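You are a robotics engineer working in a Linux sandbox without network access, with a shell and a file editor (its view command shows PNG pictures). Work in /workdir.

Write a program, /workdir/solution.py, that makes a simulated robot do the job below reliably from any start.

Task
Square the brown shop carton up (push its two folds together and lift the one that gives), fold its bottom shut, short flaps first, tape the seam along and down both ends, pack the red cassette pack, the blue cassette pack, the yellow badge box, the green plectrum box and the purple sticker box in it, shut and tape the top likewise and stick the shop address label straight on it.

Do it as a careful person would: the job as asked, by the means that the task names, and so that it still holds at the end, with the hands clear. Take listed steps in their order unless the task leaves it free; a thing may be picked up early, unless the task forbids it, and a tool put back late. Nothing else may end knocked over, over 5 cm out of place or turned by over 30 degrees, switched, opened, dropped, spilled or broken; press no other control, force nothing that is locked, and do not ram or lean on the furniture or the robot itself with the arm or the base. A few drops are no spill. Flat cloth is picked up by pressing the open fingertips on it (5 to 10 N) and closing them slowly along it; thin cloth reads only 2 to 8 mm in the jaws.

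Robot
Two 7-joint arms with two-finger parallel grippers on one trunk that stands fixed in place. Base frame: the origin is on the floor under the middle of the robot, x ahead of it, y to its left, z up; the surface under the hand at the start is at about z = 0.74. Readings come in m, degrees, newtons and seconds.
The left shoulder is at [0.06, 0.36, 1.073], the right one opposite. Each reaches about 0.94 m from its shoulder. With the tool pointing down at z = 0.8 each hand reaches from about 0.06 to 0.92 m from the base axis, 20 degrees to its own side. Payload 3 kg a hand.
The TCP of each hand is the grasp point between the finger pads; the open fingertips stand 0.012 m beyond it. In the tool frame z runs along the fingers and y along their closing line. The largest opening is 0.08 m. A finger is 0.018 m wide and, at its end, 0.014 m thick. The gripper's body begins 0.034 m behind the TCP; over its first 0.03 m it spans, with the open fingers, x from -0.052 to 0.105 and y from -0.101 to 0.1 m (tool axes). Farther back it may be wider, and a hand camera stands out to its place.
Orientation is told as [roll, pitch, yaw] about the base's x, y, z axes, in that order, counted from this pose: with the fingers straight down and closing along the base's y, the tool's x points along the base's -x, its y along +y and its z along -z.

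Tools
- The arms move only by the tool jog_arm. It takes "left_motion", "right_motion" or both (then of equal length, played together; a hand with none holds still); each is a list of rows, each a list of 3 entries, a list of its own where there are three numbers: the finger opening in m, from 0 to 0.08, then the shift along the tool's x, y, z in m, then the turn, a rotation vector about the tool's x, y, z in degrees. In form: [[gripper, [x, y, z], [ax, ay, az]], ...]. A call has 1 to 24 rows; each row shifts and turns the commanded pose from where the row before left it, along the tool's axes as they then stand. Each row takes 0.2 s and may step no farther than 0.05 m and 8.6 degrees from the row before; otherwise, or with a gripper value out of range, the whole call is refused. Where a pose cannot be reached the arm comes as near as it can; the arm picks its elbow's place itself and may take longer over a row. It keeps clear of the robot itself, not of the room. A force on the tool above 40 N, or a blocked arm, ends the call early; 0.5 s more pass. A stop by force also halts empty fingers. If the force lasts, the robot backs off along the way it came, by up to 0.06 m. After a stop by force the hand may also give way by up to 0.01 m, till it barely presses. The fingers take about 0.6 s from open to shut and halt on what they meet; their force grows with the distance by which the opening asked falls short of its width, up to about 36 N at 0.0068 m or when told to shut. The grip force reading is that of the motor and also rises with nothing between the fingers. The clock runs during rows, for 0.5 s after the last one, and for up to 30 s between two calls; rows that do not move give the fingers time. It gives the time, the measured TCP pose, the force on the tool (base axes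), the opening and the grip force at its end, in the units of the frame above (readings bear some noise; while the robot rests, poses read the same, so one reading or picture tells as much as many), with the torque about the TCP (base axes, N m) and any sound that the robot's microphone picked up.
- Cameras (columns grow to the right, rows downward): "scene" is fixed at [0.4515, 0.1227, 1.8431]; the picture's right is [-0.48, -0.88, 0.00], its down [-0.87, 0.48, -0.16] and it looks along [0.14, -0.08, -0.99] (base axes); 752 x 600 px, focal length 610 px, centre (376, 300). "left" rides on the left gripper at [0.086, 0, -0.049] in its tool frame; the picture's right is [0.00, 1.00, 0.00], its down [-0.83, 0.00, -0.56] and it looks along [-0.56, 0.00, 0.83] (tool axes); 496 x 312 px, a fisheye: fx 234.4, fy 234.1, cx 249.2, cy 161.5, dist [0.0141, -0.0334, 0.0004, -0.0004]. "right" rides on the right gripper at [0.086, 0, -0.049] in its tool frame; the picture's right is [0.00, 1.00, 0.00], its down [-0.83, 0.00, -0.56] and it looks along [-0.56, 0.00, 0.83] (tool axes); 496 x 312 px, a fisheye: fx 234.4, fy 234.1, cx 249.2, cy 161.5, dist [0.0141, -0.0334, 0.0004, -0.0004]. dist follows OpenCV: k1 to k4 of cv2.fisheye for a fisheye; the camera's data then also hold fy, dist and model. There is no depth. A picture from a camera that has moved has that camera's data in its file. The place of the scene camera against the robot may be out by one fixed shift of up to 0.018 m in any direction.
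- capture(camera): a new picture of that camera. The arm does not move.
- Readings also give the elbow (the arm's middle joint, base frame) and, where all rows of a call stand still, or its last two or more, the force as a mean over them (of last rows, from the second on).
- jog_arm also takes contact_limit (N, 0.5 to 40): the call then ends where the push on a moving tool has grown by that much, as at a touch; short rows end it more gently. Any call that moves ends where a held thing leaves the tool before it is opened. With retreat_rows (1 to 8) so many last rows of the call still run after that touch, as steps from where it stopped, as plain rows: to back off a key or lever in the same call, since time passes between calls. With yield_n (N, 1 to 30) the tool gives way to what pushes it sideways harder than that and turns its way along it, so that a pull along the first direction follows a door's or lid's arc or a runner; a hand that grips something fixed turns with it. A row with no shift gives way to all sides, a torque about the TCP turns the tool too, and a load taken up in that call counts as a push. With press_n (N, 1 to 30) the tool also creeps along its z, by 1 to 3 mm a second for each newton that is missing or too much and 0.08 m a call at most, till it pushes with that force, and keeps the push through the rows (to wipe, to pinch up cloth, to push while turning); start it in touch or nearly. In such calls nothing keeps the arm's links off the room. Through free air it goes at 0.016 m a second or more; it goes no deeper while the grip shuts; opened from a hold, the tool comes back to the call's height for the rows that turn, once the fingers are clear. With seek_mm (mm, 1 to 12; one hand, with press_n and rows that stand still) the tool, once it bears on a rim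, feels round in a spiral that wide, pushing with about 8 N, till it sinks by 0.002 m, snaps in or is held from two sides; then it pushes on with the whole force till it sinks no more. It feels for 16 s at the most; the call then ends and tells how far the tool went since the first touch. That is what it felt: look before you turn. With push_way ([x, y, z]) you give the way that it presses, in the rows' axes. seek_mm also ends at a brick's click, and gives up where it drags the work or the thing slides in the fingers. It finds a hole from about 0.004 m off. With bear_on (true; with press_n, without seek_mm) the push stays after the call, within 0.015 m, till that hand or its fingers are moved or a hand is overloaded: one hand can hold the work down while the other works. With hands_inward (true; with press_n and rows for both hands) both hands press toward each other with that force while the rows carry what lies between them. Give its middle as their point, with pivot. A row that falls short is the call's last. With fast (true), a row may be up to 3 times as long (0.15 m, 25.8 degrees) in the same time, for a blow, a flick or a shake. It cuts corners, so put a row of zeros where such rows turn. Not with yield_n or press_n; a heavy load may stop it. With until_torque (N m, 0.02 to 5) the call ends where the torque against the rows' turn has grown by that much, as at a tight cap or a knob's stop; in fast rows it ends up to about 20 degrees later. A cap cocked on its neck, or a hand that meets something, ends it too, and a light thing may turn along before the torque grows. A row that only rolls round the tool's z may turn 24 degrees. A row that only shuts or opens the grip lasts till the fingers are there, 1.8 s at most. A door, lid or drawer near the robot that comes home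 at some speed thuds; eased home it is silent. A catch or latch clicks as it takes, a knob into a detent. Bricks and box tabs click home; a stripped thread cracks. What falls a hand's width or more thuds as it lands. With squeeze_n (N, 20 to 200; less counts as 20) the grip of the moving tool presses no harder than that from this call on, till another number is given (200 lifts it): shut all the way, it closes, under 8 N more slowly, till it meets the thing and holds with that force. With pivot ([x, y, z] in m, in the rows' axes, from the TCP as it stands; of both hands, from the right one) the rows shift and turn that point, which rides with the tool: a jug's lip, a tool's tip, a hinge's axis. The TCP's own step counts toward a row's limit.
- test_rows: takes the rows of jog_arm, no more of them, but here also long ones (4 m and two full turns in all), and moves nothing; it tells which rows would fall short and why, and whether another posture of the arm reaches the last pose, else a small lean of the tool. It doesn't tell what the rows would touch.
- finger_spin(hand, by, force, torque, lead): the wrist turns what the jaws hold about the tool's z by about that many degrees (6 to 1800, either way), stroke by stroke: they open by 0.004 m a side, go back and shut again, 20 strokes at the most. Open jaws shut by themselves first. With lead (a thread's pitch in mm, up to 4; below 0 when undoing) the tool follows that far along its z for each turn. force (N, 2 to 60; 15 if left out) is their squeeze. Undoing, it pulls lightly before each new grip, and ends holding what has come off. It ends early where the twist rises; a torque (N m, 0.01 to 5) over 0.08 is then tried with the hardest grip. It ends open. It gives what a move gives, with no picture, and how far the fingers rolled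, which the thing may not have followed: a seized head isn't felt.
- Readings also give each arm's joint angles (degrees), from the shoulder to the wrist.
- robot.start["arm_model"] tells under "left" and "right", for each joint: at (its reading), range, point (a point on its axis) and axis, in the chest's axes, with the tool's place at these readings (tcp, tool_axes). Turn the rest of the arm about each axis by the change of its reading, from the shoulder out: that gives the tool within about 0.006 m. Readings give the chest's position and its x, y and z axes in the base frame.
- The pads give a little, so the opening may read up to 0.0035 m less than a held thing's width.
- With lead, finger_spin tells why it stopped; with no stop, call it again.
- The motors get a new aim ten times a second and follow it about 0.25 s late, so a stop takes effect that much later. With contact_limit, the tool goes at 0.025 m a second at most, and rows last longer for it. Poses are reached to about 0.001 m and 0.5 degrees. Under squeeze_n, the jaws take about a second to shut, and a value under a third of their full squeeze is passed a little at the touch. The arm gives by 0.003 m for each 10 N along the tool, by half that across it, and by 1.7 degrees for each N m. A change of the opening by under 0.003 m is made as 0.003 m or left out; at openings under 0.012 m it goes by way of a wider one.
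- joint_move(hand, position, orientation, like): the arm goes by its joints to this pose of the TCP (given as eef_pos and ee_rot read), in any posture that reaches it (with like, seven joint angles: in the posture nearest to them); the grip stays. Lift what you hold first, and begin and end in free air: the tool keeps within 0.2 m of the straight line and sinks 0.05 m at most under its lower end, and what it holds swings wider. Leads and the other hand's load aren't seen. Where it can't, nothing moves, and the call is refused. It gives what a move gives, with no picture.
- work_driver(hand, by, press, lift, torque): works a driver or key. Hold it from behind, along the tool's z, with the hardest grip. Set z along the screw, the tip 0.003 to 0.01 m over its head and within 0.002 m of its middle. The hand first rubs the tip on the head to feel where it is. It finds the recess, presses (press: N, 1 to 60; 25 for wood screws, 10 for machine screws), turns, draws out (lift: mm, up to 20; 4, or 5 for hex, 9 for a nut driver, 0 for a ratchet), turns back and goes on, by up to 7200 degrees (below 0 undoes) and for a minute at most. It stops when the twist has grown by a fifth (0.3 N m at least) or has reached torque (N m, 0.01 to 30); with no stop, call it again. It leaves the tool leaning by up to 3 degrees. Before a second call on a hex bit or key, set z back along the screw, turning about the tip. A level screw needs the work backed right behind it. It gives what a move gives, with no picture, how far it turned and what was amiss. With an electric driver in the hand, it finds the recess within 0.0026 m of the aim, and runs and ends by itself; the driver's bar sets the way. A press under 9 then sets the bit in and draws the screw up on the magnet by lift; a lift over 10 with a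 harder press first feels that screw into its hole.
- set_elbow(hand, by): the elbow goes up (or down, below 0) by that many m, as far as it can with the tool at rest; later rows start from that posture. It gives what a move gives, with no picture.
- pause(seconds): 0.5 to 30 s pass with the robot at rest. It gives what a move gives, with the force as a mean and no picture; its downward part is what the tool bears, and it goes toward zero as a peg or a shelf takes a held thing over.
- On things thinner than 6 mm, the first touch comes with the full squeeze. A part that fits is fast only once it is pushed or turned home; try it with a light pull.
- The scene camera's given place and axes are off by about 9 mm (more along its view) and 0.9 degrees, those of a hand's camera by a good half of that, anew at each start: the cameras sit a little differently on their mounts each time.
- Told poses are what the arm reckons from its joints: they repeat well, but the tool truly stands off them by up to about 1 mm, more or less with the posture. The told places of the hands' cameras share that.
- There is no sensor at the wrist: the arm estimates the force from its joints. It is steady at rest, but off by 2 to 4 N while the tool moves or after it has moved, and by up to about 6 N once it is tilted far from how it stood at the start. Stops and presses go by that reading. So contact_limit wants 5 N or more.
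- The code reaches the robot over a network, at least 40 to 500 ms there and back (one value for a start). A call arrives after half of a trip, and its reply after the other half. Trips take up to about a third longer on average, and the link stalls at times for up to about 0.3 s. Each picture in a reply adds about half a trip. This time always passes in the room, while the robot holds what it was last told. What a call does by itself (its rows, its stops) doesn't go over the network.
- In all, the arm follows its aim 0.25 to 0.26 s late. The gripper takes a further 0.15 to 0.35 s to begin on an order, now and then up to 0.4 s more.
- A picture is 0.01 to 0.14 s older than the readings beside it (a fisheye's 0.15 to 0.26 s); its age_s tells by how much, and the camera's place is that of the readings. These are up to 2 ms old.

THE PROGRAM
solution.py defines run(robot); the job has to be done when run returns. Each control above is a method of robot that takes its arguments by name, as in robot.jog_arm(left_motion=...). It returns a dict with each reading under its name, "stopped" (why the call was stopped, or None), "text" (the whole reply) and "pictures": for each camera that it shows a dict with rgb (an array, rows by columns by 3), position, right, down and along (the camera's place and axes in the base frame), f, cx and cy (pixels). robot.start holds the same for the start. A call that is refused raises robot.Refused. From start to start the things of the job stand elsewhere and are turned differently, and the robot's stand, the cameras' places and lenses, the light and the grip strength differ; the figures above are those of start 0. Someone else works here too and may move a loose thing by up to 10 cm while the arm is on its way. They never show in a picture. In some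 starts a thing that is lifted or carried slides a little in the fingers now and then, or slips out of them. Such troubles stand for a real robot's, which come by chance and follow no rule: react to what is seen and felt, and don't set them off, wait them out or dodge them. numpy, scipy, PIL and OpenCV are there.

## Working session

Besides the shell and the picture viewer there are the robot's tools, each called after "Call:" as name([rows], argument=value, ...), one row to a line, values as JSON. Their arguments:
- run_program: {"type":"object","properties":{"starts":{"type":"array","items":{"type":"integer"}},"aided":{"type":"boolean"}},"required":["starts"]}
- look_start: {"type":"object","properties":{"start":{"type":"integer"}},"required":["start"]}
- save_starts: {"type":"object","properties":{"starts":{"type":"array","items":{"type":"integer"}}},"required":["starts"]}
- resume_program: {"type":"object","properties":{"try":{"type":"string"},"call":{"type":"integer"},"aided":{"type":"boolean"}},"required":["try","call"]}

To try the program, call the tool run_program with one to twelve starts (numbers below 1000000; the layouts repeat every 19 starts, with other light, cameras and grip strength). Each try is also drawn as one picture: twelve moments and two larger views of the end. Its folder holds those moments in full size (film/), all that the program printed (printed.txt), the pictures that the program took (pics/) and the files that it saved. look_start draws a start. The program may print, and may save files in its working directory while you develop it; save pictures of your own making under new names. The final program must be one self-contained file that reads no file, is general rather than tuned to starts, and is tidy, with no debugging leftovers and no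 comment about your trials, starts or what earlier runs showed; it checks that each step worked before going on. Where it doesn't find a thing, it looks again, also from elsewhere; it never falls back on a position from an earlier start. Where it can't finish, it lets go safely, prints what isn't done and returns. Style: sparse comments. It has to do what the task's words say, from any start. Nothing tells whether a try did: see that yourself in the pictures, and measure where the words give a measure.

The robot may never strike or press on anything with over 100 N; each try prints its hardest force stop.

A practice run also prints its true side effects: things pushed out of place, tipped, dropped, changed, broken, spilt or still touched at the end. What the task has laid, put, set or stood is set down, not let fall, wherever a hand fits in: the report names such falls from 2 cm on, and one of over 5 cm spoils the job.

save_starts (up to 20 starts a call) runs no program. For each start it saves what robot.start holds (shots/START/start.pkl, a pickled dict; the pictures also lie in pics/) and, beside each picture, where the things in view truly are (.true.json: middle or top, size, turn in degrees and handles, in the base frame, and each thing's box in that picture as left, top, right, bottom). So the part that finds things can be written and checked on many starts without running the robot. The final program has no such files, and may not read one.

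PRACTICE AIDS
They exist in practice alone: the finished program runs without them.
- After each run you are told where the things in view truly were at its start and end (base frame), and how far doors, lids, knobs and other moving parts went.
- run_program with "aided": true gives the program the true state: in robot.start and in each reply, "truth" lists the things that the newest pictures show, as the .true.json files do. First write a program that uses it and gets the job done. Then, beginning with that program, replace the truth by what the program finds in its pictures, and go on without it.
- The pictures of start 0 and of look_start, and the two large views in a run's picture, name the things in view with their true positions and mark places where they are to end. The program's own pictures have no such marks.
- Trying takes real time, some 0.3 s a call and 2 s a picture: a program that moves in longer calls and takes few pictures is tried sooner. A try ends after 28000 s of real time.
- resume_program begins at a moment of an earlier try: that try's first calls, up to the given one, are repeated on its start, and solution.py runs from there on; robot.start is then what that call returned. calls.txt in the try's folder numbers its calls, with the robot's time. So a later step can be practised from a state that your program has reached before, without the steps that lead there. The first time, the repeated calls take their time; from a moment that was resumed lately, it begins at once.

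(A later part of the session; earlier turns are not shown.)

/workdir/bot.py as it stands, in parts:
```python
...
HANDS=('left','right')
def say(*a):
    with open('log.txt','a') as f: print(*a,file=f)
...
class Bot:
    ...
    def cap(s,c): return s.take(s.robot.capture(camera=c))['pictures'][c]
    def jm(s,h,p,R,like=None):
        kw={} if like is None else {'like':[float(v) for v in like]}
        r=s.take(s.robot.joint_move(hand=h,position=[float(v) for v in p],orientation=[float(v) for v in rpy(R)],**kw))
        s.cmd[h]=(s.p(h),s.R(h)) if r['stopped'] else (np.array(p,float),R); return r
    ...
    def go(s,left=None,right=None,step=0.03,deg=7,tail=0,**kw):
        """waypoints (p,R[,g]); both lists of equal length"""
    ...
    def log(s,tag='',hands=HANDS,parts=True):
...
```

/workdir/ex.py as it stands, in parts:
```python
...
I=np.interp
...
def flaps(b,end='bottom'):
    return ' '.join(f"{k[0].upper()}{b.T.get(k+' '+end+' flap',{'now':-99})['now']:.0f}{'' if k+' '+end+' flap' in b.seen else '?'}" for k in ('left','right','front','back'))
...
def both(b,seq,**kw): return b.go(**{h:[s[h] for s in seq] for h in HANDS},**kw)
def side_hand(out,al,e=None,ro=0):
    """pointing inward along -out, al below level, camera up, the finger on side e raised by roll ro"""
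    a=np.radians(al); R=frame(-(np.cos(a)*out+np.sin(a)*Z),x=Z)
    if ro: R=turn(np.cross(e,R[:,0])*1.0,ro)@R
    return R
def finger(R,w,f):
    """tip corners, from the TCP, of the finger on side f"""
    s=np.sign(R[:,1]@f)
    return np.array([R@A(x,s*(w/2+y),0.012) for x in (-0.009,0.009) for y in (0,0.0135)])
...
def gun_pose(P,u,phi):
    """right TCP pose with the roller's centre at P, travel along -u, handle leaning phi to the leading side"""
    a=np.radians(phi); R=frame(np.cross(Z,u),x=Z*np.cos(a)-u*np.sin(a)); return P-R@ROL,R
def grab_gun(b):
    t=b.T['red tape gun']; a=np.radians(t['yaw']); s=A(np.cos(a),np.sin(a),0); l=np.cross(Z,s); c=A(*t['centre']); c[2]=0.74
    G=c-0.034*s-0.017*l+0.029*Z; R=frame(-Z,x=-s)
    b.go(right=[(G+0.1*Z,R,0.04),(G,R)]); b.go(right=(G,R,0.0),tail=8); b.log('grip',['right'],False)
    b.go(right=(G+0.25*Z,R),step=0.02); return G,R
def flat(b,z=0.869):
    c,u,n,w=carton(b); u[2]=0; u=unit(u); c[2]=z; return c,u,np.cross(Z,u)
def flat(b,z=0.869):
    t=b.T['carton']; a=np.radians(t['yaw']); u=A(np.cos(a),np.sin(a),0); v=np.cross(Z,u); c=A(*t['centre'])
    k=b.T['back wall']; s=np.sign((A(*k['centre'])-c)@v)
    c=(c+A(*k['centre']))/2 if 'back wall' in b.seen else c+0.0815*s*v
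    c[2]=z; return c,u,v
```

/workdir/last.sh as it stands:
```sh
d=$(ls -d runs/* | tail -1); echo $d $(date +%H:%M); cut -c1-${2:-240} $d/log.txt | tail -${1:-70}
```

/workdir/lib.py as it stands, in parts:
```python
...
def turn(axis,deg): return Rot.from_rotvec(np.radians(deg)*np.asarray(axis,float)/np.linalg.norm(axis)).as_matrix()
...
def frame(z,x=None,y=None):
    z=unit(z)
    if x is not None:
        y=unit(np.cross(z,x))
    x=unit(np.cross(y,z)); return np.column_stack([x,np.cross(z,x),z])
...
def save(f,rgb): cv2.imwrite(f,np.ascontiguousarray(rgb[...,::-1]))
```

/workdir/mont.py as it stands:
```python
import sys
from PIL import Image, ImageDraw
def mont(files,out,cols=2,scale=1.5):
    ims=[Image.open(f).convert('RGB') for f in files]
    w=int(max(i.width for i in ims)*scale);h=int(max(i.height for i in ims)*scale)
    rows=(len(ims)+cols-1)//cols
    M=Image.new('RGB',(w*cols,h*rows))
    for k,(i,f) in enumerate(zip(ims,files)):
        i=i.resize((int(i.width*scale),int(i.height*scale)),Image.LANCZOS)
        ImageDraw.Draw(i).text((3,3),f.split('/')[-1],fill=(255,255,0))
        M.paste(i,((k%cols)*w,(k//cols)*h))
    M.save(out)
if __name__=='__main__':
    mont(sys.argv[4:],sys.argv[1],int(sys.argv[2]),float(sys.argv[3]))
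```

```bash
cd /workdir
cat >> ex.py <<'E'
def at(c,u,h,long,ang,side,up=0,gap=0,d=0.018):
    v=np.cross(Z,u); s=1 if h=='right' else -1
    out=s*v if long else s*u; hinge=c+(0.08*out+0.048*Z+s*0.025*u if long else 0.11*out+0.044*Z)
    a=np.radians(ang); e=Z*np.cos(a)+out*np.sin(a); nn=side*(out*np.cos(a)-Z*np.sin(a))
    R=frame(-Z-s*u*0.25-(0.25*out if long else 0.4*out*(side>0)),x=s*u)
    k=R@A(*(np.sign(R.T@-nn)[:2]*((0,0.0145) if long else (0.009,0))),0.012)
    P=hinge+(0.08*e+d*R[:,2] if R[:,2]@nn>0 else (0.08-d)*e)+0.0015*nn
    if side>0: gap+=I(ang,[35,80],[0,0.014])
    return P-k+up*Z+gap*side*out,R,0.0
LIKE={'left':[-10,-12,22,152,95,60,46],'right':[10,-12,-22,152,70,60,46]}
def shut(b,c,u,st,a0=0):
    v=np.cross(Z,u); e=-v
    def strad(h,phi,w=0.08,ro=36,lift=0.0,back=0.0):
        out=u if h=='right' else -u; a=np.radians(phi); R=side_hand(out,15,e,ro); nn=out*np.cos(a)+Z*np.sin(a)
        r=I(phi,[0,90],[0.04,0.022])
        P=c+0.11*out+0.044*Z+r*(Z*np.cos(a)-out*np.sin(a))+(0.003+lift-0.004*np.sin(a)**4)*nn
        K=finger(R,w,-e); k=K[np.argmin(K@nn)]; p=P-k
        p=p+e*(0.026-(p+K.mean(0)-c)@e)
        return p+back*out,R,w
    two=lambda *a,**k:{h:strad(h,*a,**k) for h in HANDS}
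    for h in HANDS: p,R,g=strad(h,0,lift=0.06); b.jm(h,p+0.12*Z,R,like=LIKE[h])
    both(b,[two(0,lift=0.06),two(0,lift=0.004)]); st('ready'); say(b.r['left_joint angles'],b.r['right_joint angles'])
    for a0,a1 in [(0,45),(45,92)]:
        both(b,[two(x) for x in np.linspace(a0,a1,7)],step=0.006,tail=2); st(f'at{a1}')
    for ro,w in [(42,0.066),(48,0.054),(54,0.043),(58,0.033),(60,0.024),(60,0.016)]:
        both(b,[two(92,w,ro)],deg=3,tail=2); st(f'w{w:.3f}')
    def leave(h):
        b.go(**{h:[strad(h,92,x,60) for x in (0.022,0.028,0.034)]},tail=2)
        b.go(**{h:strad(h,92,0.034,60,lift=0.008)},step=0.005)
        b.go(**{h:strad(h,92,0.034,60,lift=0.008,back=0.07)},step=0.01); st('out')
    leave('left')
    R=frame(-Z+0.3*u,x=-u)
    def hold(be,up=0.0,out=0.0,r=0.066,at=-0.02):
        a=np.radians(be); nn=v*np.cos(a)+Z*np.sin(a)
        P=c+at*u+0.08*v+0.048*Z+r*(Z*np.cos(a)-v*np.sin(a))+(0.003+out)*nn
        w=min(0.08,2*((P-c)@v))
        return P-R@A(0.009,0,0.012)-v*w/2+up*Z,R,w
    b.go(left=(b.cmd['left'][0]+0.12*Z-0.03*u,None))
    b.jm('left',hold(0,0.1,0.01)[0]-0.08*u,R,like=[7,14,32,114,-9,55,-46])
    b.go(left=[hold(0,0.05,0.02),hold(0,0,0.02)],step=0.02); st('behind')
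    b.go(left=[hold(x) for x in np.linspace(0,60,13)],step=0.006,tail=2); st(f'far')
    leave('right')
    b.go(left=[hold(x) for x in np.linspace(60,94,8)],step=0.006,tail=2); st(f'both')
    p,R=b.cmd['left']
    b.go(left=[(p+0.02*Z,R,0.04),(p+0.04*Z,R,0.07),(p+0.1*Z,R,0.08)],step=0.005); st('free')
def rehold(b,c,u,st):
    v=np.cross(Z,u); R=frame(-Z+0.5*u,x=-u)
    def hold(be,up=0.0,r=0.066):
        a=np.radians(be); nn=v*np.cos(a)+Z*np.sin(a)
        P=c-0.075*u+0.08*v+0.048*Z+r*(Z*np.cos(a)-v*np.sin(a))+0.003*nn
        w=min(0.08,2*((P-c)@v))
        return P-R@A(0.009,0,0.012)-v*w/2+up*Z,R,w
    b.go(left=[hold(38,0.05),hold(38)])
    b.go(left=[hold(x) for x in np.linspace(45,92,8)]+[hold(92,-0.004)],step=0.006,tail=2); st('shut')
def tape(b,c,u,st):
    v=np.cross(Z,u); G=lambda s,h,phi:gun_pose(c+s*u+h*Z,u,phi); ph=8
    b.jm('right',*G(0.14,0.12,ph),like=[20,-42,3,164,-146,37,-34]); say(b.r['right_joint angles'])
    b.go(right=[G(0.14,0.0,ph)],step=0.02); say(b.r['right_joint angles'])
    b.go(right=[G(0.120,0.0,ph),G(0.120,0.051,ph)]+[G(0.113+r*np.cos(a),0.051+r*np.sin(a),ph) for a,r in zip(np.radians([30,60,90]),[0.008,0.009,0.009])]+[G(0.045,0.060,ph)],step=0.008,tail=2); st('top')
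    p,R=b.cmd['left']; RV=frame(-Z,x=-u); park=c-0.36*u+0.36*Z+0.1*v
    b.go(left=[(p+0.03*Z,R),(p+0.1*Z-0.2*u,RV),(park,RV,0.07)],step=0.03); st('left away')
    b.go(right=[G(s,0.060,ph) for s,ph in [(0.0,25),(-0.05,45),(-0.1,55)]],step=0.01,deg=3,tail=2); st('along')
    top=c+0.063*Z+0.06*u
    b.go(left=[(top+0.28*Z+0.03*v,RV),(top+0.008*Z,RV)]); b.go(left=(top-0.008*Z,RV),step=0.004,tail=2); st('hold')
    b.go(right=[G(-0.113+r*np.cos(a),0.051+r*np.sin(a),ph) for a,r,ph in zip(np.radians([90,120,150,180]),[0.009,0.012,0.013,0.012],[58,62,66,70])]+[G(-0.120,0.042,70)],step=0.004,tail=2); st('corner')
    b.go(right=G(-0.120,-0.005,70),step=0.008,tail=2); st('down'); say(b.r['right_joint angles'])
    for ph in [55,48,42,38,34]:
        b.go(right=G(-0.121,-0.005,ph),step=0.005,deg=3,tail=2); st(f'ph{ph}')
        if 'snap' in b.r['text']: break
    b.go(right=G(-0.16,0.01,50),step=0.01); st('off')
    b.go(left=[(top+0.28*Z+0.03*v,RV),(park,RV)])
    b.go(right=[G(-0.16,0.12,45),G(0.1,0.12,20)]); st('back')
E
cat > solution.py <<'E'
import sys; sys.path.insert(0,'/workdir')
from ex import *
def run(robot):
    b=Bot(robot); b.g={'left':0.0,'right':0.0}
    c=A(0.4675,-0.079,0.790); cy=-90.3; a=np.radians(cy); u=A(np.cos(a),np.sin(a),0); v=np.cross(Z,u)
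    def st(t): b.log(t,parts=False); say('   ',flaps(b,'top'),b.T['carton']['centre'],b.T['carton']['yaw'])
    b.cap('scene')
    for long,a0,a1 in ((True,80,-10),(False,88,-2)):
        L=lambda *a,**k:{h:at(c,u,h,long,*a,**k) for h in HANDS}
        both(b,[L(a0,1,0.13),L(a0,1)])
        both(b,[L(x,1) for x in np.linspace(a0,a1,16)],step=0.01,tail=2); st(f'a{a1}')
        both(b,[L(x,1) for x in (10,20,30)]+[L(30,1,0.13,0.005)]); st('rel')
    b.cap('scene'); c,u,v=flat(b,0.790)
    shut(b,c,u,st)
    b.go(right=(b.cmd['right'][0]+0.1*u+0.15*Z,None,0.08))
    b.jm('right',A(0.42,-0.4,1.0),rot(0,20,0),like=[25,-1,-1,131,0,50,24]); b.cap('right'); b.cap('scene')
    c,u,v=flat(b,0.790); rehold(b,c,u,st)
    G,R=grab_gun(b); b.cap('scene'); c,u,v=flat(b,0.790)
    tape(b,c,u,st)
    b.jm('right',G+0.25*Z,R,like=[25,-1,-1,131,0,50,24])
    b.go(right=[(G+0.02*Z,R)]); b.go(right=[(G-0.002*Z,R)],step=0.004,tail=2)
    b.go(right=(G,R,0.04),tail=4); b.go(right=(G+0.2*Z,R)); save('/workdir/v/a.png',b.cap('scene')['rgb'])
E
sed -i 's/b.go(right=(G,R,0.0),tail=8)/b.go(right=(G,R,0.0),tail=8,squeeze_n=200)/' ex.py
```

```text
(no output)
```

Call:
resume_program(try="060_start17", call=248, aided=true)

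```text
start 17: the program crashed; ended at 545 s after 12 calls; force stops 1, the hardest at 46 N; side effects: shop carton left top is still touched; shop carton back top is still touched; shop carton right top is still touched; picture: runs/063_start17/film.png
truly, at the start (base frame, m): brown shop carton middle [0.472, 0.066, 0.742], turned -92.0 degrees; red cassette pack middle [0.381, 0.33, 0.775], turned -93.0 degrees; brown shop carton inside top [0.43, 0.068, 0.823], turned -92.0 degrees; blue cassette pack middle [0.549, 0.438, 0.775], turned 129.0 degrees; yellow badge box middle [0.57, 0.323, 0.757], turned 136.0 degrees; green plectrum box middle [0.79, -0.01, 0.753], turned 125.0 degrees; purple sticker box middle [0.768, -0.171, 0.755], turned -30.0 degrees; shop address label middle [0.677, 0.302, 0.815], turned -74.0 degrees; brown shop carton back top flap middle [0.555, -0.097, 0.751], turned to 0.0 degrees (shut 90.0, open 0.0); brown shop carton back wall middle [0.466, -0.094, 0.751], turned to 178.0 degrees (shut 90.0, open 0.0); brown shop carton right top flap middle [0.55, -0.127, 0.745], turned to -0.0 degrees (shut 90.0, open 0.0); brown shop carton right wall middle [0.465, -0.124, 0.745], turned to 2.0 degrees (shut 90.0, open 0.0); brown shop carton front top flap middle [0.561, 0.063, 0.742], turned to 0.0 degrees (shut 90.0, open 0.0); brown shop carton left top flap middle [0.558, 0.093, 0.748], turned to 0.0 degrees (shut 90.0, open 0.0); brown shop carton left wall middle [0.473, 0.096, 0.748], turned to 2.0 degrees (shut 90.0, open 0.0); brown shop carton back bottom flap middle [0.377, -0.09, 0.751], turned to 0.0 degrees (shut 90.0, open 0.0)
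truly, at the end (base frame, m): brown shop carton middle [0.545, -0.072, 0.79], turned -92.0 degrees; red cassette pack middle [0.458, -0.151, 0.782], turned -5.0 degrees; brown shop carton inside top [0.463, -0.07, 0.748], turned -92.0 degrees; blue cassette pack middle [0.462, 0.008, 0.782], turned -178.0 degrees; yellow badge box middle [0.496, -0.075, 0.76], turned 178.0 degrees; green plectrum box middle [0.498, -0.072, 0.79], turned -1.0 degrees; purple sticker box middle [0.43, -0.071, 0.758], turned -2.0 degrees; shop address label middle [0.677, 0.302, 0.815], turned -74.0 degrees; brown shop carton right top flap middle [0.46, -0.187, 0.875], turned to -3.7 degrees (shut 90.0, open 0.0); brown shop carton left top flap middle [0.466, 0.04, 0.875], turned to -1.2 degrees (shut 90.0, open 0.0); brown shop carton right wall middle [0.46, -0.185, 0.79], turned to 87.8 degrees (shut 90.0, open 0.0); brown shop carton left wall middle [0.466, 0.039, 0.79], turned to 87.8 degrees (shut 90.0, open 0.0); brown shop carton back top flap middle [0.372, -0.073, 0.878], turned to -12.4 degrees (shut 90.0, open 0.0); brown shop carton back wall middle [0.381, -0.074, 0.79], turned to 92.2 degrees (shut 90.0, open 0.0); brown shop carton right bottom flap middle [0.46, -0.144, 0.745], turned to 89.7 degrees (shut 90.0, open 0.0); brown shop carton left bottom flap middle [0.467, -0.002, 0.745], turned to 89.7 degrees (shut 90.0, open 0.0)
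truly, parts that move: brown shop carton back top flap turns from 90 (shut) to 0 (open) degrees: 0 at the start, -60.1 to 12.2 on the way, -12.4 at the end; brown shop carton back wall turns from 90 (shut) to 0 (open) degrees: 178 at the start, 92.2 to 178 on the way, 92.2 at the end; brown shop carton right top flap turns from 90 (shut) to 0 (open) degrees: -0 at the start, -66.5 to 4.1 on the way, -3.7 at the end; brown shop carton right wall turns from 90 (shut) to 0 (open) degrees: 2 at the start, 2 to 87.8 on the way, 87.8 at the end; brown shop carton front top flap turns from 90 (shut) to 0 (open) degrees: 0 at the start, -59.5 to 12 on the way, -8.8 at the end; brown shop carton left top flap turns from 90 (shut) to 0 (open) degrees: 0 at the start, -66 to 3.7 on the way, -1.2 at the end; brown shop carton left wall turns from 90 (shut) to 0 (open) degrees: 2 at the start, 2 to 87.8 on the way, 87.8 at the end; brown shop carton back bottom flap turns from 90 (shut) to 0 (open) degrees: 0 at the start, 0 to 90 on the way, 90 at the end
Traceback (most recent call last):
  File "solution.py", line 14, in run
    shut(b,c,u,st)
    ~~~~^^^^^^^^^^
  File "/workdir/ex.py", line 70, in shut
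    both(b,[two(x) for x in np.linspace(a0,a1,7)],step=0.006,tail=2); st(f'at{a1}')
    ~~~~^^^^^^^^^^^^^^^^^^^^^^^^^^^^^^^^^^^^^^^^^^^^^^^^^^^^^^^^^^^^
  File "/workdir/ex.py", line 21, in both
    def both(b,seq,**kw): return b.go(**{h:[s[h] for s in seq] for h in HANDS},**kw)
                                 ~~~~^^^^^^^^^^^^^^^^^^^^^^^^^^^^^^^^^^^^^^^^^^^^^^^
  File "/workdir/bot.py", line 58, in go
    if 'contact_limit' not in kw and s.strict: s.log('abort'); raise Abort()
                                                               ^^^^^^^^^^^^^
bot.Abort
```

```bash
cd /workdir; ./last.sh 90 180
```

```text
runs/063_start17 01:14
517.3 a-10 |L 380,-50,906 F-2,-0,4 w0 |R 555,-107,907 F1,1,1 w0
    L-66 R-66 F12 B12 [0.549, -0.077, 0.79] -90.0
520.2 rel |L 328,-54,1026 F-1,0,2 w0 |R 606,-103,1026 F-2,1,1 w0
    L-66 R-66 F-9 B-9 [0.549, -0.077, 0.79] -90.0
527.9 a-2 |L 469,46,900 F0,2,2 w0 |R 467,-202,901 F0,-2,1 w0
    L4 R4 F-9 B-9 [0.55, -0.075, 0.79] -90.0
530.2 rel |L 468,83,1021 F-3,-1,2 w0 |R 466,-240,1021 F0,0,1 w0
    L-20 R-20 F-9 B-9 [0.55, -0.075, 0.79] -90.0
542.9 ready |L 405,51,893 F-5,8,5 w80 |R 404,-201,892 F3,-9,-2 w80
    L-5 R-8 F-9? B-9 [0.55, -0.072, 0.79] -91.0
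[8.8, 12.1, 13.3, 149.8, 105.4, 66.6, 53.5] [-5.4, 9.2, 1.9, 154.4, 82.1, 76.6, 53.0]
   STOP stopped in row 6 (right hand): the force on the tool passed its limit at 46 N (the readings are from after the
544.5 abort |L 406,50,899 F-4,4,2 w80 |R 405,-199,900 F2,-2,-0 w80 | BT-13 BW92 LB90 LT-1 LW88 RB90 RT-4 RW88 in[0.463, -0.07, 0.748] -92.0
```

```bash
cd /workdir; python3 - <<'E'
s=open('ex.py').read()
s=s.replace("def strad(h,phi,w=0.08,ro=36,lift=0.0,back=0.0):\n        out=","def strad(h,phi,w=0.08,ro=None,lift=0.0,back=0.0):\n        ro=ro or I(phi,[30,92],[18,36]); out=")
s=s.replace("p,R,g=strad(h,0,lift=0.06)","p,R,g=strad(h,a0,lift=0.05)").replace("[two(0,lift=0.06),two(0,lift=0.004)]","[two(a0,lift=0.05),two(a0,lift=0.004)]").replace("for a0,a1 in [(0,45),(45,92)]:\n        both(b,[two(x)","for a0,a1 in [(a0,20),(20,45),(45,92)]:\n        both(b,[two(x)")
open('ex.py','w').write(s)
s=open('solution.py').read()
s=s.replace("(True,80,-10)","(True,80,-13)").replace("shut(b,c,u,st)","shut(b,c,u,st,-25)")
open('solution.py','w').write(s)
E
```

```text
(no output)
```

Call:
resume_program(try="060_start17", call=248, aided=true)

```text
start 17: the program crashed; ended at 597 s after 38 calls; force stops 0; side effects: shop carton back top is still touched; shop carton front top is still touched; picture: runs/064_start17/film.png
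truly, at the start (base frame, m): brown shop carton middle [0.472, 0.066, 0.742], turned -92.0 degrees; red cassette pack middle [0.381, 0.33, 0.775], turned -93.0 degrees; brown shop carton inside top [0.43, 0.068, 0.823], turned -92.0 degrees; blue cassette pack middle [0.549, 0.438, 0.775], turned 129.0 degrees; yellow badge box middle [0.57, 0.323, 0.757], turned 136.0 degrees; green plectrum box middle [0.79, -0.01, 0.753], turned 125.0 degrees; purple sticker box middle [0.768, -0.171, 0.755], turned -30.0 degrees; shop address label middle [0.677, 0.302, 0.815], turned -74.0 degrees; brown shop carton back top flap middle [0.555, -0.097, 0.751], turned to 0.0 degrees (shut 90.0, open 0.0); brown shop carton back wall middle [0.466, -0.094, 0.751], turned to 178.0 degrees (shut 90.0, open 0.0); brown shop carton right top flap middle [0.55, -0.127, 0.745], turned to -0.0 degrees (shut 90.0, open 0.0); brown shop carton right wall middle [0.465, -0.124, 0.745], turned to 2.0 degrees (shut 90.0, open 0.0); brown shop carton front top flap middle [0.561, 0.063, 0.742], turned to 0.0 degrees (shut 90.0, open 0.0); brown shop carton left top flap middle [0.558, 0.093, 0.748], turned to 0.0 degrees (shut 90.0, open 0.0); brown shop carton left wall middle [0.473, 0.096, 0.748], turned to 2.0 degrees (shut 90.0, open 0.0); brown shop carton back bottom flap middle [0.377, -0.09, 0.751], turned to 0.0 degrees (shut 90.0, open 0.0)
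truly, at the end (base frame, m): brown shop carton middle [0.549, -0.073, 0.79], turned -90.0 degrees; red cassette pack middle [0.464, -0.154, 0.782], turned -4.0 degrees; brown shop carton inside top [0.467, -0.073, 0.748], turned -90.0 degrees; blue cassette pack middle [0.463, 0.005, 0.782], turned -177.0 degrees; yellow badge box middle [0.5, -0.077, 0.76], turned 179.0 degrees; green plectrum box middle [0.502, -0.073, 0.79], turned 1.0 degrees; purple sticker box middle [0.434, -0.075, 0.758], turned 0.0 degrees; shop address label middle [0.677, 0.302, 0.815], turned -74.0 degrees; brown shop carton left top flap middle [0.468, -0.005, 0.834], turned to 90.0 degrees (shut 90.0, open 0.0); brown shop carton left wall middle [0.467, 0.036, 0.79], turned to 88.0 degrees (shut 90.0, open 0.0); brown shop carton front top flap middle [0.508, -0.073, 0.838], turned to 90.3 degrees (shut 90.0, open 0.0); brown shop carton back top flap middle [0.426, -0.079, 0.838], turned to 90.3 degrees (shut 90.0, open 0.0); brown shop carton left bottom flap middle [0.468, -0.005, 0.745], turned to 89.7 degrees (shut 90.0, open 0.0); brown shop carton back wall middle [0.385, -0.079, 0.79], turned to 92.0 degrees (shut 90.0, open 0.0); brown shop carton front bottom flap middle [0.508, -0.073, 0.742], turned to 90.0 degrees (shut 90.0, open 0.0); brown shop carton back bottom flap middle [0.426, -0.079, 0.742], turned to 90.0 degrees (shut 90.0, open 0.0)
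truly, parts that move: brown shop carton back top flap turns from 90 (shut) to 0 (open) degrees: 0 at the start, -60.1 to 90.3 on the way, 90.3 at the end; brown shop carton back wall turns from 90 (shut) to 0 (open) degrees: 178 at the start, 92 to 178 on the way, 92 at the end; brown shop carton right top flap turns from 90 (shut) to 0 (open) degrees: -0 at the start, -66.5 to 91.5 on the way, 88.4 at the end; brown shop carton right wall turns from 90 (shut) to 0 (open) degrees: 2 at the start, 2 to 88 on the way, 88 at the end; brown shop carton front top flap turns from 90 (shut) to 0 (open) degrees: 0 at the start, -59.5 to 90.3 on the way, 90.3 at the end; brown shop carton left top flap turns from 90 (shut) to 0 (open) degrees: 0 at the start, -66 to 92.3 on the way, 90 at the end; brown shop carton left wall turns from 90 (shut) to 0 (open) degrees: 2 at the start, 2 to 88 on the way, 88 at the end; brown shop carton back bottom flap turns from 90 (shut) to 0 (open) degrees: 0 at the start, 0 to 90 on the way, 90 at the end
Traceback (most recent call last):
  File "solution.py", line 18, in run
    G,R=grab_gun(b); b.cap('scene'); c,u,v=flat(b,0.790)
        ~~~~~~~~^^^
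  File "/workdir/ex.py", line 36, in grab_gun
    t=b.T['red tape gun']; a=np.radians(t['yaw']); s=A(np.cos(a),np.sin(a),0); l=np.cross(Z,s); c=A(*t['centre']); c[2]=0.74
      ~~~^^^^^^^^^^^^^^^^
KeyError: 'red tape gun'
```

```bash
cd /workdir; ./last.sh 90 180
```

```text
runs/064_start17 01:18
517.3 a-13 |L 384,-50,906 F-4,-0,1 w0 |R 551,-107,906 F0,-0,0 w0
    L-66 R-66 F15 B15 [0.55, -0.077, 0.79] -90.0
520.2 rel |L 329,-55,1026 F-1,1,2 w0 |R 606,-103,1027 F-2,1,1 w0
    L-66 R-66 F-5 B-6 [0.55, -0.077, 0.79] -90.0
527.9 a-2 |L 469,45,900 F-0,1,1 w0 |R 467,-203,901 F-0,-1,1 w0
    L5 R3 F-5 B-6 [0.55, -0.075, 0.79] -90.0
530.0 rel |L 469,82,1021 F-2,0,2 w0 |R 466,-240,1021 F0,0,1 w0
    L-19 R-21 F-5 B-6 [0.55, -0.075, 0.79] -90.0
541.0 ready |L 399,69,873 F-2,1,3 w80 |R 398,-218,874 F1,-0,0 w80
    L-19 R-21 F-5? B-6 [0.55, -0.075, 0.79] -90.0
[6.3, 14.6, 13.3, 150.8, 104.3, 67.4, 32.2] [26.6, 14.7, -32.3, 153.8, 83.7, 83.9, 31.0]
544.0 at20 |L 398,32,896 F-4,2,2 w80 |R 398,-182,896 F3,-4,-0 w80
    L16 R22 F-5? B-6 [0.551, -0.073, 0.79] -90.0
546.4 at45 |L 400,19,889 F-2,2,7 w80 |R 400,-168,890 F2,-2,6 w80
    L42 R46 F-5? B-6 [0.551, -0.073, 0.79] -90.0
548.8 at92 |L 406,12,875 F-2,-4,9 w79 |R 406,-162,875 F3,2,7 w80
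    L89 R90 F-5? B-6 [0.551, -0.073, 0.79] -90.0
550.2 w0.066 |L 413,12,874 F-4,-2,9 w66 |R 413,-163,874 F0,1,7 w65
    L90 R91 F-5? B9 [0.55, -0.073, 0.79] -90.0
551.6 w0.054 |L 418,12,872 F-7,-3,9 w54 |R 419,-163,872 F-4,0,8 w53
    L92 R91 F-5? B23 [0.549, -0.073, 0.79] -90.0
553.0 w0.043 |L 425,14,869 F-8,-2,9 w42 |R 425,-164,870 F-2,3,8 w42
    L92 R91 F-5? B36 [0.549, -0.073, 0.79] -90.0
554.4 w0.033 |L 430,15,867 F-5,-1,10 w32 |R 429,-165,867 F-4,2,6 w31
    L90 R90 F-5? B47 [0.549, -0.073, 0.79] -90.0
556.1 w0.024 |L 433,16,863 F-6,-2,11 w23 |R 432,-166,864 F-3,3,7 w22
    L92 R90 F-5? B56 [0.549, -0.073, 0.79] -90.0
557.3 w0.016 |L 435,17,860 F-6,-0,11 w14 |R 434,-166,860 F-1,2,9 w15
    L90 R90 F-5? B63 [0.549, -0.073, 0.79] -90.0
561.9 out |L 430,86,873 F-4,-0,4 w34 |R 434,-166,861 F-2,1,10 w15
    L87 R90 F-5? B62 [0.549, -0.073, 0.79] -90.0
570.2 behind |L 532,-61,918 F-0,-3,2 w80 |R 434,-167,861 F-2,2,10 w15
    L87 R90 F-6 B62 [0.549, -0.073, 0.79] -90.0
574.4 far |L 469,-61,889 F-1,-1,6 w48 |R 434,-167,860 F-2,2,9 w15
    L89 R90 F58 B62 [0.549, -0.073, 0.79] -90.0
579.0 out |L 469,-61,890 F-2,-0,6 w49 |R 431,-237,874 F1,-1,0 w34
    L89 R89 F57 B59 [0.549, -0.073, 0.79] -90.0
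581.6 both |L 469,-61,854 F-1,-1,11 w28 |R 430,-237,874 F1,-1,-0 w34
    L90 R90 F90 B90 [0.549, -0.073, 0.79] -90.0
586.2 free |L 469,-60,950 F-1,-0,1 w80 |R 430,-237,874 F1,-1,-0 w34
    L88 R88 F36 B36 [0.549, -0.073, 0.79] -90.0
596.5 shut |L 468,-3,854 F-4,2,18 w28 |R 420,-400,1000 F-1,2,-1 w80
    L90 R88? F90 B90 [0.549, -0.073, 0.79] -90.0
```

```bash
cd /workdir
tail -1 runs/064_start17/calls.txt; cat > solution.py <<'E'
import sys; sys.path.insert(0,'/workdir')
from ex import *
def run(robot):
    b=Bot(robot); b.g={'left':0.028,'right':0.08}; b.cmd['left']=(b.cmd['left'][0]-0.006*Z,b.cmd['left'][1])
    def st(t): b.log(t,parts=False); say('   ',flaps(b,'top'),b.T['carton']['centre'],b.T['carton']['yaw'])
    b.cap('scene'); b.T['red tape gun']={'centre':[0.622,-0.436,0.769],'yaw':29}
    G,R=grab_gun(b); c=A(0.467,-0.076,0.790); u=-Y
    tape(b,c,u,st)
    b.jm('right',G+0.25*Z,R,like=[25,-1,-1,131,0,50,24])
    b.go(right=[(G+0.02*Z,R)]); b.go(right=[(G-0.002*Z,R)],step=0.004,tail=2)
    b.go(right=(G,R,0.04),tail=4); b.go(right=(G+0.2*Z,R)); save('/workdir/v/a.png',b.cap('scene')['rgb'])
E
```

```text
286 596.5 s jog_arm
```

Call:
resume_program(try="064_start17", call=286, aided=true)

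```text
start 17: the program ran to its end; ended at 680 s after 31 calls; force stops 0; side effects: none; picture: runs/065_start17/film.png
truly, at the start (base frame, m): brown shop carton middle [0.472, 0.066, 0.742], turned -92.0 degrees; red cassette pack middle [0.381, 0.33, 0.775], turned -93.0 degrees; brown shop carton inside top [0.43, 0.068, 0.823], turned -92.0 degrees; blue cassette pack middle [0.549, 0.438, 0.775], turned 129.0 degrees; yellow badge box middle [0.57, 0.323, 0.757], turned 136.0 degrees; green plectrum box middle [0.79, -0.01, 0.753], turned 125.0 degrees; purple sticker box middle [0.768, -0.171, 0.755], turned -30.0 degrees; shop address label middle [0.677, 0.302, 0.815], turned -74.0 degrees; brown shop carton back top flap middle [0.555, -0.097, 0.751], turned to 0.0 degrees (shut 90.0, open 0.0); brown shop carton back wall middle [0.466, -0.094, 0.751], turned to 178.0 degrees (shut 90.0, open 0.0); brown shop carton right top flap middle [0.55, -0.127, 0.745], turned to -0.0 degrees (shut 90.0, open 0.0); brown shop carton right wall middle [0.465, -0.124, 0.745], turned to 2.0 degrees (shut 90.0, open 0.0); brown shop carton front top flap middle [0.561, 0.063, 0.742], turned to 0.0 degrees (shut 90.0, open 0.0); brown shop carton left top flap middle [0.558, 0.093, 0.748], turned to 0.0 degrees (shut 90.0, open 0.0); brown shop carton left wall middle [0.473, 0.096, 0.748], turned to 2.0 degrees (shut 90.0, open 0.0); brown shop carton back bottom flap middle [0.377, -0.09, 0.751], turned to 0.0 degrees (shut 90.0, open 0.0)
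truly, at the end (base frame, m): brown shop carton middle [0.549, -0.073, 0.79], turned -90.0 degrees; red cassette pack middle [0.465, -0.154, 0.782], turned -4.0 degrees; brown shop carton inside top [0.467, -0.074, 0.748], turned -90.0 degrees; blue cassette pack middle [0.464, 0.005, 0.782], turned -177.0 degrees; yellow badge box middle [0.5, -0.077, 0.76], turned 179.0 degrees; green plectrum box middle [0.502, -0.074, 0.79], turned 1.0 degrees; purple sticker box middle [0.434, -0.075, 0.758], turned 0.0 degrees; shop address label middle [0.677, 0.302, 0.815], turned -74.0 degrees; red tape gun middle [0.624, -0.436, 0.769], turned 29.0 degrees; brown shop carton right wall middle [0.467, -0.188, 0.79], turned to 88.0 degrees (shut 90.0, open 0.0); brown shop carton right top flap middle [0.466, -0.148, 0.835], turned to 88.5 degrees (shut 90.0, open 0.0); label feeder middle [0.702, 0.31, 0.777], turned -74.0 degrees; brown shop carton right bottom flap middle [0.466, -0.147, 0.745], turned to 89.7 degrees (shut 90.0, open 0.0); brown shop carton front top flap middle [0.52, -0.074, 0.867], turned to 45.1 degrees (shut 90.0, open 0.0); brown shop carton left top flap middle [0.468, -0.005, 0.835], turned to 88.5 degrees (shut 90.0, open 0.0); brown shop carton back top flap middle [0.414, -0.079, 0.867], turned to 44.7 degrees (shut 90.0, open 0.0)
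truly, parts that move: brown shop carton back top flap turns from 90 (shut) to 0 (open) degrees: 0 at the start, -60.1 to 90.3 on the way, 44.7 at the end; brown shop carton back wall turns from 90 (shut) to 0 (open) degrees: 178 at the start, 92 to 178 on the way, 92 at the end; brown shop carton right top flap turns from 90 (shut) to 0 (open) degrees: -0 at the start, -66.5 to 91.5 on the way, 88.5 at the end; brown shop carton right wall turns from 90 (shut) to 0 (open) degrees: 2 at the start, 2 to 88 on the way, 88 at the end; brown shop carton front top flap turns from 90 (shut) to 0 (open) degrees: 0 at the start, -59.5 to 90.3 on the way, 45.1 at the end; brown shop carton left top flap turns from 90 (shut) to 0 (open) degrees: 0 at the start, -66 to 92.3 on the way, 88.5 at the end; brown shop carton left wall turns from 90 (shut) to 0 (open) degrees: 2 at the start, 2 to 88 on the way, 88 at the end; brown shop carton back bottom flap turns from 90 (shut) to 0 (open) degrees: 0 at the start, 0 to 90 on the way, 90 at the end
```

```bash
cd /workdir; ./last.sh 90 180
```

```text
runs/065_start17 01:25
602.5 grip |R 600,-467,769 F1,0,-0 w22
[16.5, -34.6, 10.9, 168.3, -144.3, 47.2, -26.9]
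[16.6, -7.9, 15.9, 170.4, -146.4, 74.5, -15.7]
617.1 top |L 468,-3,854 F-4,5,17 w28 |R 464,-129,1028 F2,-2,-4 w22
    L90 R-99? F90 B90 [0.549, -0.073, 0.79] -90.0
621.1 left away |L 566,286,1149 F-1,0,1 w71 |R 464,-129,1029 F2,-1,-1 w22
    L90 R89 F85 B46 [0.549, -0.073, 0.79] -90.0
628.5 along |L 566,286,1148 F0,-1,1 w71 |R 465,149,978 F4,-2,1 w22
    L90 R90? F88 B46 [0.549, -0.073, 0.79] -90.0
636.5 hold |L 468,-136,852 F0,3,13 w70 |R 464,149,978 F3,-2,-2 w22
    L90? R90 F90 B90 [0.549, -0.073, 0.79] -90.0
642.9 corner |L 468,-136,852 F0,3,13 w70 |R 464,199,924 F1,3,-3 w22
    L90? R90 F90 B90 [0.549, -0.073, 0.79] -90.0
645.1 down |L 468,-136,852 F0,3,13 w70 |R 464,199,877 F3,2,-3 w22
    L90? R90 F90 B90 [0.549, -0.073, 0.79] -90.0
[55.8, 45.9, 15.2, 104.7, -115.9, 86.7, -101.4]
648.1 ph55 |L 468,-137,852 F0,2,13 w70 |R 465,170,913 F2,1,-4 w22
    L90? R90 F90 B90 [0.549, -0.073, 0.79] -90.0
650.1 ph48 |L 468,-137,852 F0,2,13 w70 |R 464,153,927 F2,2,-6 w22
    L90? R90 F90 B90 [0.549, -0.073, 0.79] -90.0
651.9 ph42 |L 468,-137,852 F0,2,13 w70 |R 464,139,939 F0,3,-4 w22
    L90? R90 F90 B90 [0.549, -0.073, 0.79] -90.0
653.5 ph38 |L 468,-137,852 F0,2,13 w70 |R 464,128,945 F2,4,-4 w22
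    L90? R90 F90 B90 [0.549, -0.073, 0.79] -90.0
655.0 ph34 |L 468,-137,852 F1,2,13 w70 |R 464,119,952 F2,7,-0 w23
    L90? R90 F90 B90 [0.549, -0.073, 0.79] -90.0
657.4 off |L 468,-137,852 F0,2,13 w70 |R 464,197,938 F2,-1,-4 w23
    L90? R90 F90 B90 [0.549, -0.073, 0.79] -90.0
667.6 back |L 566,286,1148 F-2,-1,0 w71 |R 464,-148,1086 F2,-2,-4 w23
    L88 R88 F45 B45 [0.549, -0.073, 0.79] -90.0
```

```bash
cd /workdir; ls runs/065_start17/film; python3 mont.py v/a.png 3 0.8 $(ls runs/065_start17/film/* | sed -n 6,11p)
```

```text
00_506s.png
01_535s.png
02_535s.png
03_563s.png
04_597s.png
05_597s.png
06_597s.png
07_628s.png
08_664s.png
09_680s.png
10_680s.png
11_680s.png
```

View /workdir/v/a.png

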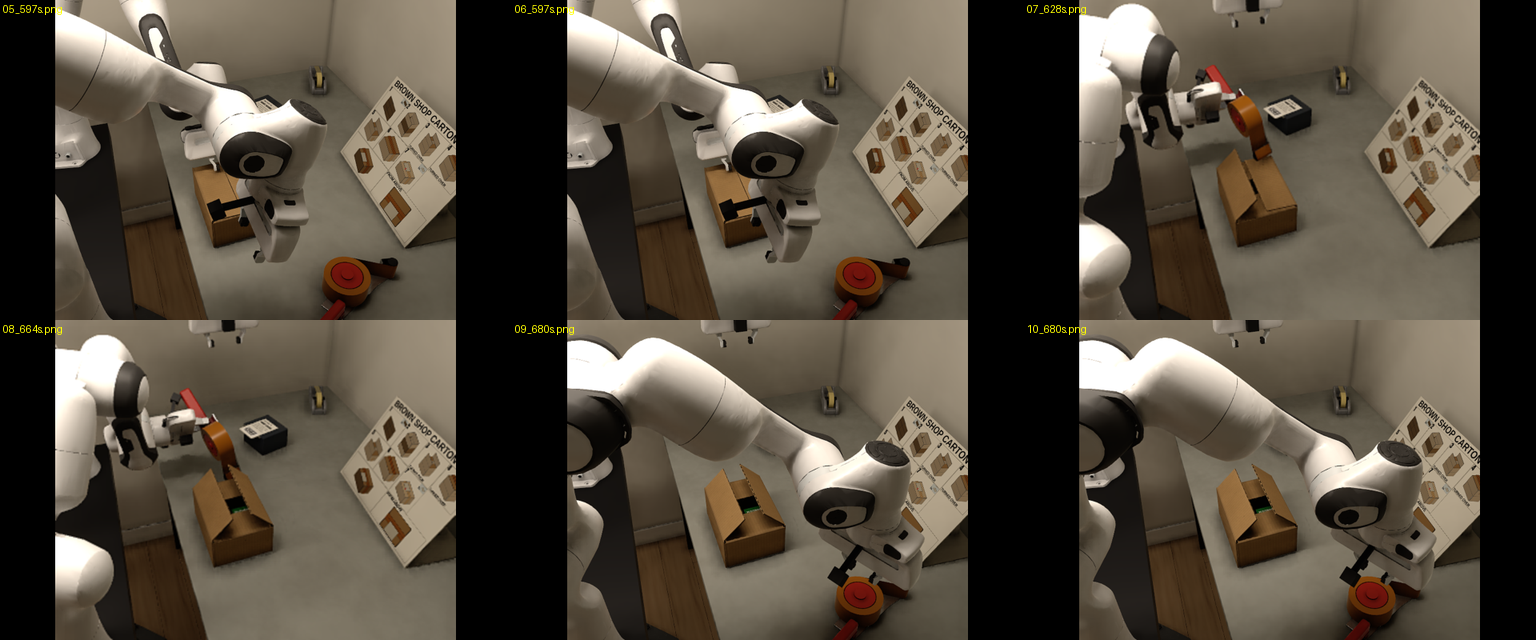

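```bash
cd /workdir
cat > solution.py <<'E'
import sys; sys.path.insert(0,'/workdir')
from ex import *
def run(robot):
    b=Bot(robot); b.g={'left':0.028,'right':0.08}; b.cmd['left']=(b.cmd['left'][0]-0.006*Z,b.cmd['left'][1])
    a=np.radians(29); s=A(np.cos(a),np.sin(a),0); l=np.cross(Z,s); c=A(0.622,-0.436,0.74)
    pics=[]
    def look(t):
        pics.append(b.cap('right')['rgb']); b.log(t,['right'],False); say(b.r['right_grip_force'],b.r['right_wrist_torque'],b.T.get('red tape gun') if 'red tape gun' in b.seen else None)
    for pit in (0,18):
        G=c-0.034*s-0.017*l+0.029*Z; R=turn(l,-pit)@frame(-Z,x=-s); say(R.round(2))
        b.go(right=[(G+0.1*Z,R,0.04),(G,R)]); b.go(right=(G,R,0.0),tail=6,squeeze_n=200); look('grip')
        b.go(right=(G,R),tail=4); look('wait')
        b.go(right=(G+0.05*Z,R),step=0.01,tail=2); look('up')
        b.go(right=(G+0.05*Z,R),tail=8,squeeze_n=20); look('soft')
        b.go(right=(G,R),step=0.01,tail=2); b.go(right=(G,R,0.04),tail=4); b.go(right=(G+0.1*Z,R))
    save('/workdir/v/a.png',np.vstack([np.hstack(pics[:4]),np.hstack(pics[4:])]))
E
```

```text
(no output)
```

Call:
resume_program(try="064_start17", call=286, aided=true)

```text
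start 17: the program ran to its end; ended at 630 s after 24 calls; force stops 0; side effects: shop carton back top is still touched; shop carton front top is still touched; picture: runs/066_start17/film.png
truly, at the start (base frame, m): brown shop carton middle [0.472, 0.066, 0.742], turned -92.0 degrees; red cassette pack middle [0.381, 0.33, 0.775], turned -93.0 degrees; brown shop carton inside top [0.43, 0.068, 0.823], turned -92.0 degrees; blue cassette pack middle [0.549, 0.438, 0.775], turned 129.0 degrees; yellow badge box middle [0.57, 0.323, 0.757], turned 136.0 degrees; green plectrum box middle [0.79, -0.01, 0.753], turned 125.0 degrees; purple sticker box middle [0.768, -0.171, 0.755], turned -30.0 degrees; shop address label middle [0.677, 0.302, 0.815], turned -74.0 degrees; brown shop carton back top flap middle [0.555, -0.097, 0.751], turned to 0.0 degrees (shut 90.0, open 0.0); brown shop carton back wall middle [0.466, -0.094, 0.751], turned to 178.0 degrees (shut 90.0, open 0.0); brown shop carton right top flap middle [0.55, -0.127, 0.745], turned to -0.0 degrees (shut 90.0, open 0.0); brown shop carton right wall middle [0.465, -0.124, 0.745], turned to 2.0 degrees (shut 90.0, open 0.0); brown shop carton front top flap middle [0.561, 0.063, 0.742], turned to 0.0 degrees (shut 90.0, open 0.0); brown shop carton left top flap middle [0.558, 0.093, 0.748], turned to 0.0 degrees (shut 90.0, open 0.0); brown shop carton left wall middle [0.473, 0.096, 0.748], turned to 2.0 degrees (shut 90.0, open 0.0); brown shop carton back bottom flap middle [0.377, -0.09, 0.751], turned to 0.0 degrees (shut 90.0, open 0.0)
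truly, at the end (base frame, m): brown shop carton middle [0.549, -0.073, 0.79], turned -90.0 degrees; red cassette pack middle [0.464, -0.154, 0.782], turned -4.0 degrees; shop address label middle [0.677, 0.302, 0.815], turned -74.0 degrees; brown shop carton left top flap middle [0.468, -0.005, 0.834], turned to 90.0 degrees (shut 90.0, open 0.0); brown shop carton left wall middle [0.467, 0.036, 0.79], turned to 88.0 degrees (shut 90.0, open 0.0); brown shop carton front top flap middle [0.508, -0.073, 0.838], turned to 90.3 degrees (shut 90.0, open 0.0); brown shop carton back top flap middle [0.426, -0.079, 0.838], turned to 90.3 degrees (shut 90.0, open 0.0); red tape gun middle [0.622, -0.434, 0.769], turned 29.0 degrees; brown shop carton back wall middle [0.385, -0.079, 0.79], turned to 92.0 degrees (shut 90.0, open 0.0); brown shop carton front bottom flap middle [0.508, -0.073, 0.742], turned to 90.0 degrees (shut 90.0, open 0.0); brown shop carton back bottom flap middle [0.426, -0.079, 0.742], turned to 90.0 degrees (shut 90.0, open 0.0); brown shop carton right top flap middle [0.466, -0.147, 0.834], turned to 90.0 degrees (shut 90.0, open 0.0); brown shop carton right bottom flap middle [0.466, -0.147, 0.745], turned to 89.7 degrees (shut 90.0, open 0.0); brown shop carton right wall middle [0.467, -0.188, 0.79], turned to 88.0 degrees (shut 90.0, open 0.0); label feeder middle [0.702, 0.31, 0.777], turned -74.0 degrees
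truly, parts that move: brown shop carton back top flap turns from 90 (shut) to 0 (open) degrees: 0 at the start, 0 to 90.3 on the way, 90.3 at the end; brown shop carton back wall turns from 90 (shut) to 0 (open) degrees: 178 at the start, 92 to 178 on the way, 92 at the end; brown shop carton right top flap turns from 90 (shut) to 0 (open) degrees: -0 at the start, -0 to 90 on the way, 90 at the end; brown shop carton right wall turns from 90 (shut) to 0 (open) degrees: 2 at the start, 2 to 88 on the way, 88 at the end; brown shop carton front top flap turns from 90 (shut) to 0 (open) degrees: 0 at the start, 0 to 90.3 on the way, 90.3 at the end; brown shop carton left top flap turns from 90 (shut) to 0 (open) degrees: 0 at the start, 0 to 90 on the way, 90 at the end; brown shop carton left wall turns from 90 (shut) to 0 (open) degrees: 2 at the start, 2 to 88 on the way, 88 at the end; brown shop carton back bottom flap turns from 90 (shut) to 0 (open) degrees: 0 at the start, 0 to 90 on the way, 90 at the end
```

```bash
cd /workdir; ./last.sh 90 250
```

```text
runs/066_start17 01:29
[[-0.87 -0.48  0.  ]
 [-0.48  0.87  0.  ]
 [ 0.    0.   -1.  ]]
602.1 grip |R 600,-467,769 F-1,0,-0 w22
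21.9 [-0.31, 0.11, 0.03] {'name': 'red tape gun', 'centre': [0.621, -0.435, 0.769], 'size': [0.307, 0.125, 0.058], 'yaw': 29.0, 'tilt': 0, 'foot_top_z': [0.74, 0.798], 'handles': [[0.548, -0.496, 0.769]]}
603.8 wait |R 600,-467,768 F-1,1,-0 w22
22.5 [-0.36, 0.04, 0.05] {'name': 'red tape gun', 'centre': [0.622, -0.435, 0.769], 'size': [0.307, 0.125, 0.058], 'yaw': 29.0, 'tilt': 0, 'foot_top_z': [0.74, 0.798], 'handles': [[0.548, -0.496, 0.769]]}
606.1 up |R 601,-468,819 F-2,1,-6 w22
21.7 [-0.33, -0.09, -0.09] {'name': 'red tape gun', 'centre': [0.622, -0.436, 0.819], 'size': [0.307, 0.125, 0.058], 'yaw': 29.0, 'tilt': 0, 'foot_top_z': [0.79, 0.849], 'handles': [[0.549, -0.496, 0.82]]}
608.6 soft |R 601,-468,819 F-2,1,-6 w22
21.4 [-0.33, -0.11, -0.11] {'name': 'red tape gun', 'centre': [0.622, -0.436, 0.819], 'size': [0.307, 0.125, 0.058], 'yaw': 29.0, 'tilt': 0, 'foot_top_z': [0.789, 0.849], 'handles': [[0.549, -0.496, 0.82]]}
[[-0.83 -0.48  0.27]
 [-0.46  0.87  0.15]
 [-0.31  0.   -0.95]]
618.5 grip |R 600,-467,768 F-1,1,2 w22
22.0 [-0.03, -0.27, 0.15] {'name': 'red tape gun', 'centre': [0.622, -0.435, 0.769], 'size': [0.307, 0.125, 0.058], 'yaw': 29.0, 'tilt': 0, 'foot_top_z': [0.74, 0.798], 'handles': [[0.549, -0.496, 0.769]]}
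620.2 wait |R 600,-467,768 F-1,1,1 w22
22.3 [-0.22, 0.19, 0.1] {'name': 'red tape gun', 'centre': [0.622, -0.435, 0.769], 'size': [0.307, 0.125, 0.058], 'yaw': 29.0, 'tilt': 0, 'foot_top_z': [0.74, 0.798], 'handles': [[0.549, -0.496, 0.769]]}
622.4 up |R 601,-467,819 F-2,1,-4 w22
22.0 [-0.51, -0.39, 0.02] {'name': 'red tape gun', 'centre': [0.622, -0.435, 0.819], 'size': [0.307, 0.125, 0.058], 'yaw': 29.0, 'tilt': 0, 'foot_top_z': [0.789, 0.849], 'handles': [[0.549, -0.496, 0.819]]}
624.9 soft |R 601,-467,819 F-2,1,-4 w22
22.5 [-0.51, -0.39, 0.01] {'name': 'red tape gun', 'centre': [0.622, -0.435, 0.819], 'size': [0.307, 0.125, 0.058], 'yaw': 29.0, 'tilt': 0, 'foot_top_z': [0.789, 0.849], 'handles': [[0.549, -0.496, 0.819]]}
```

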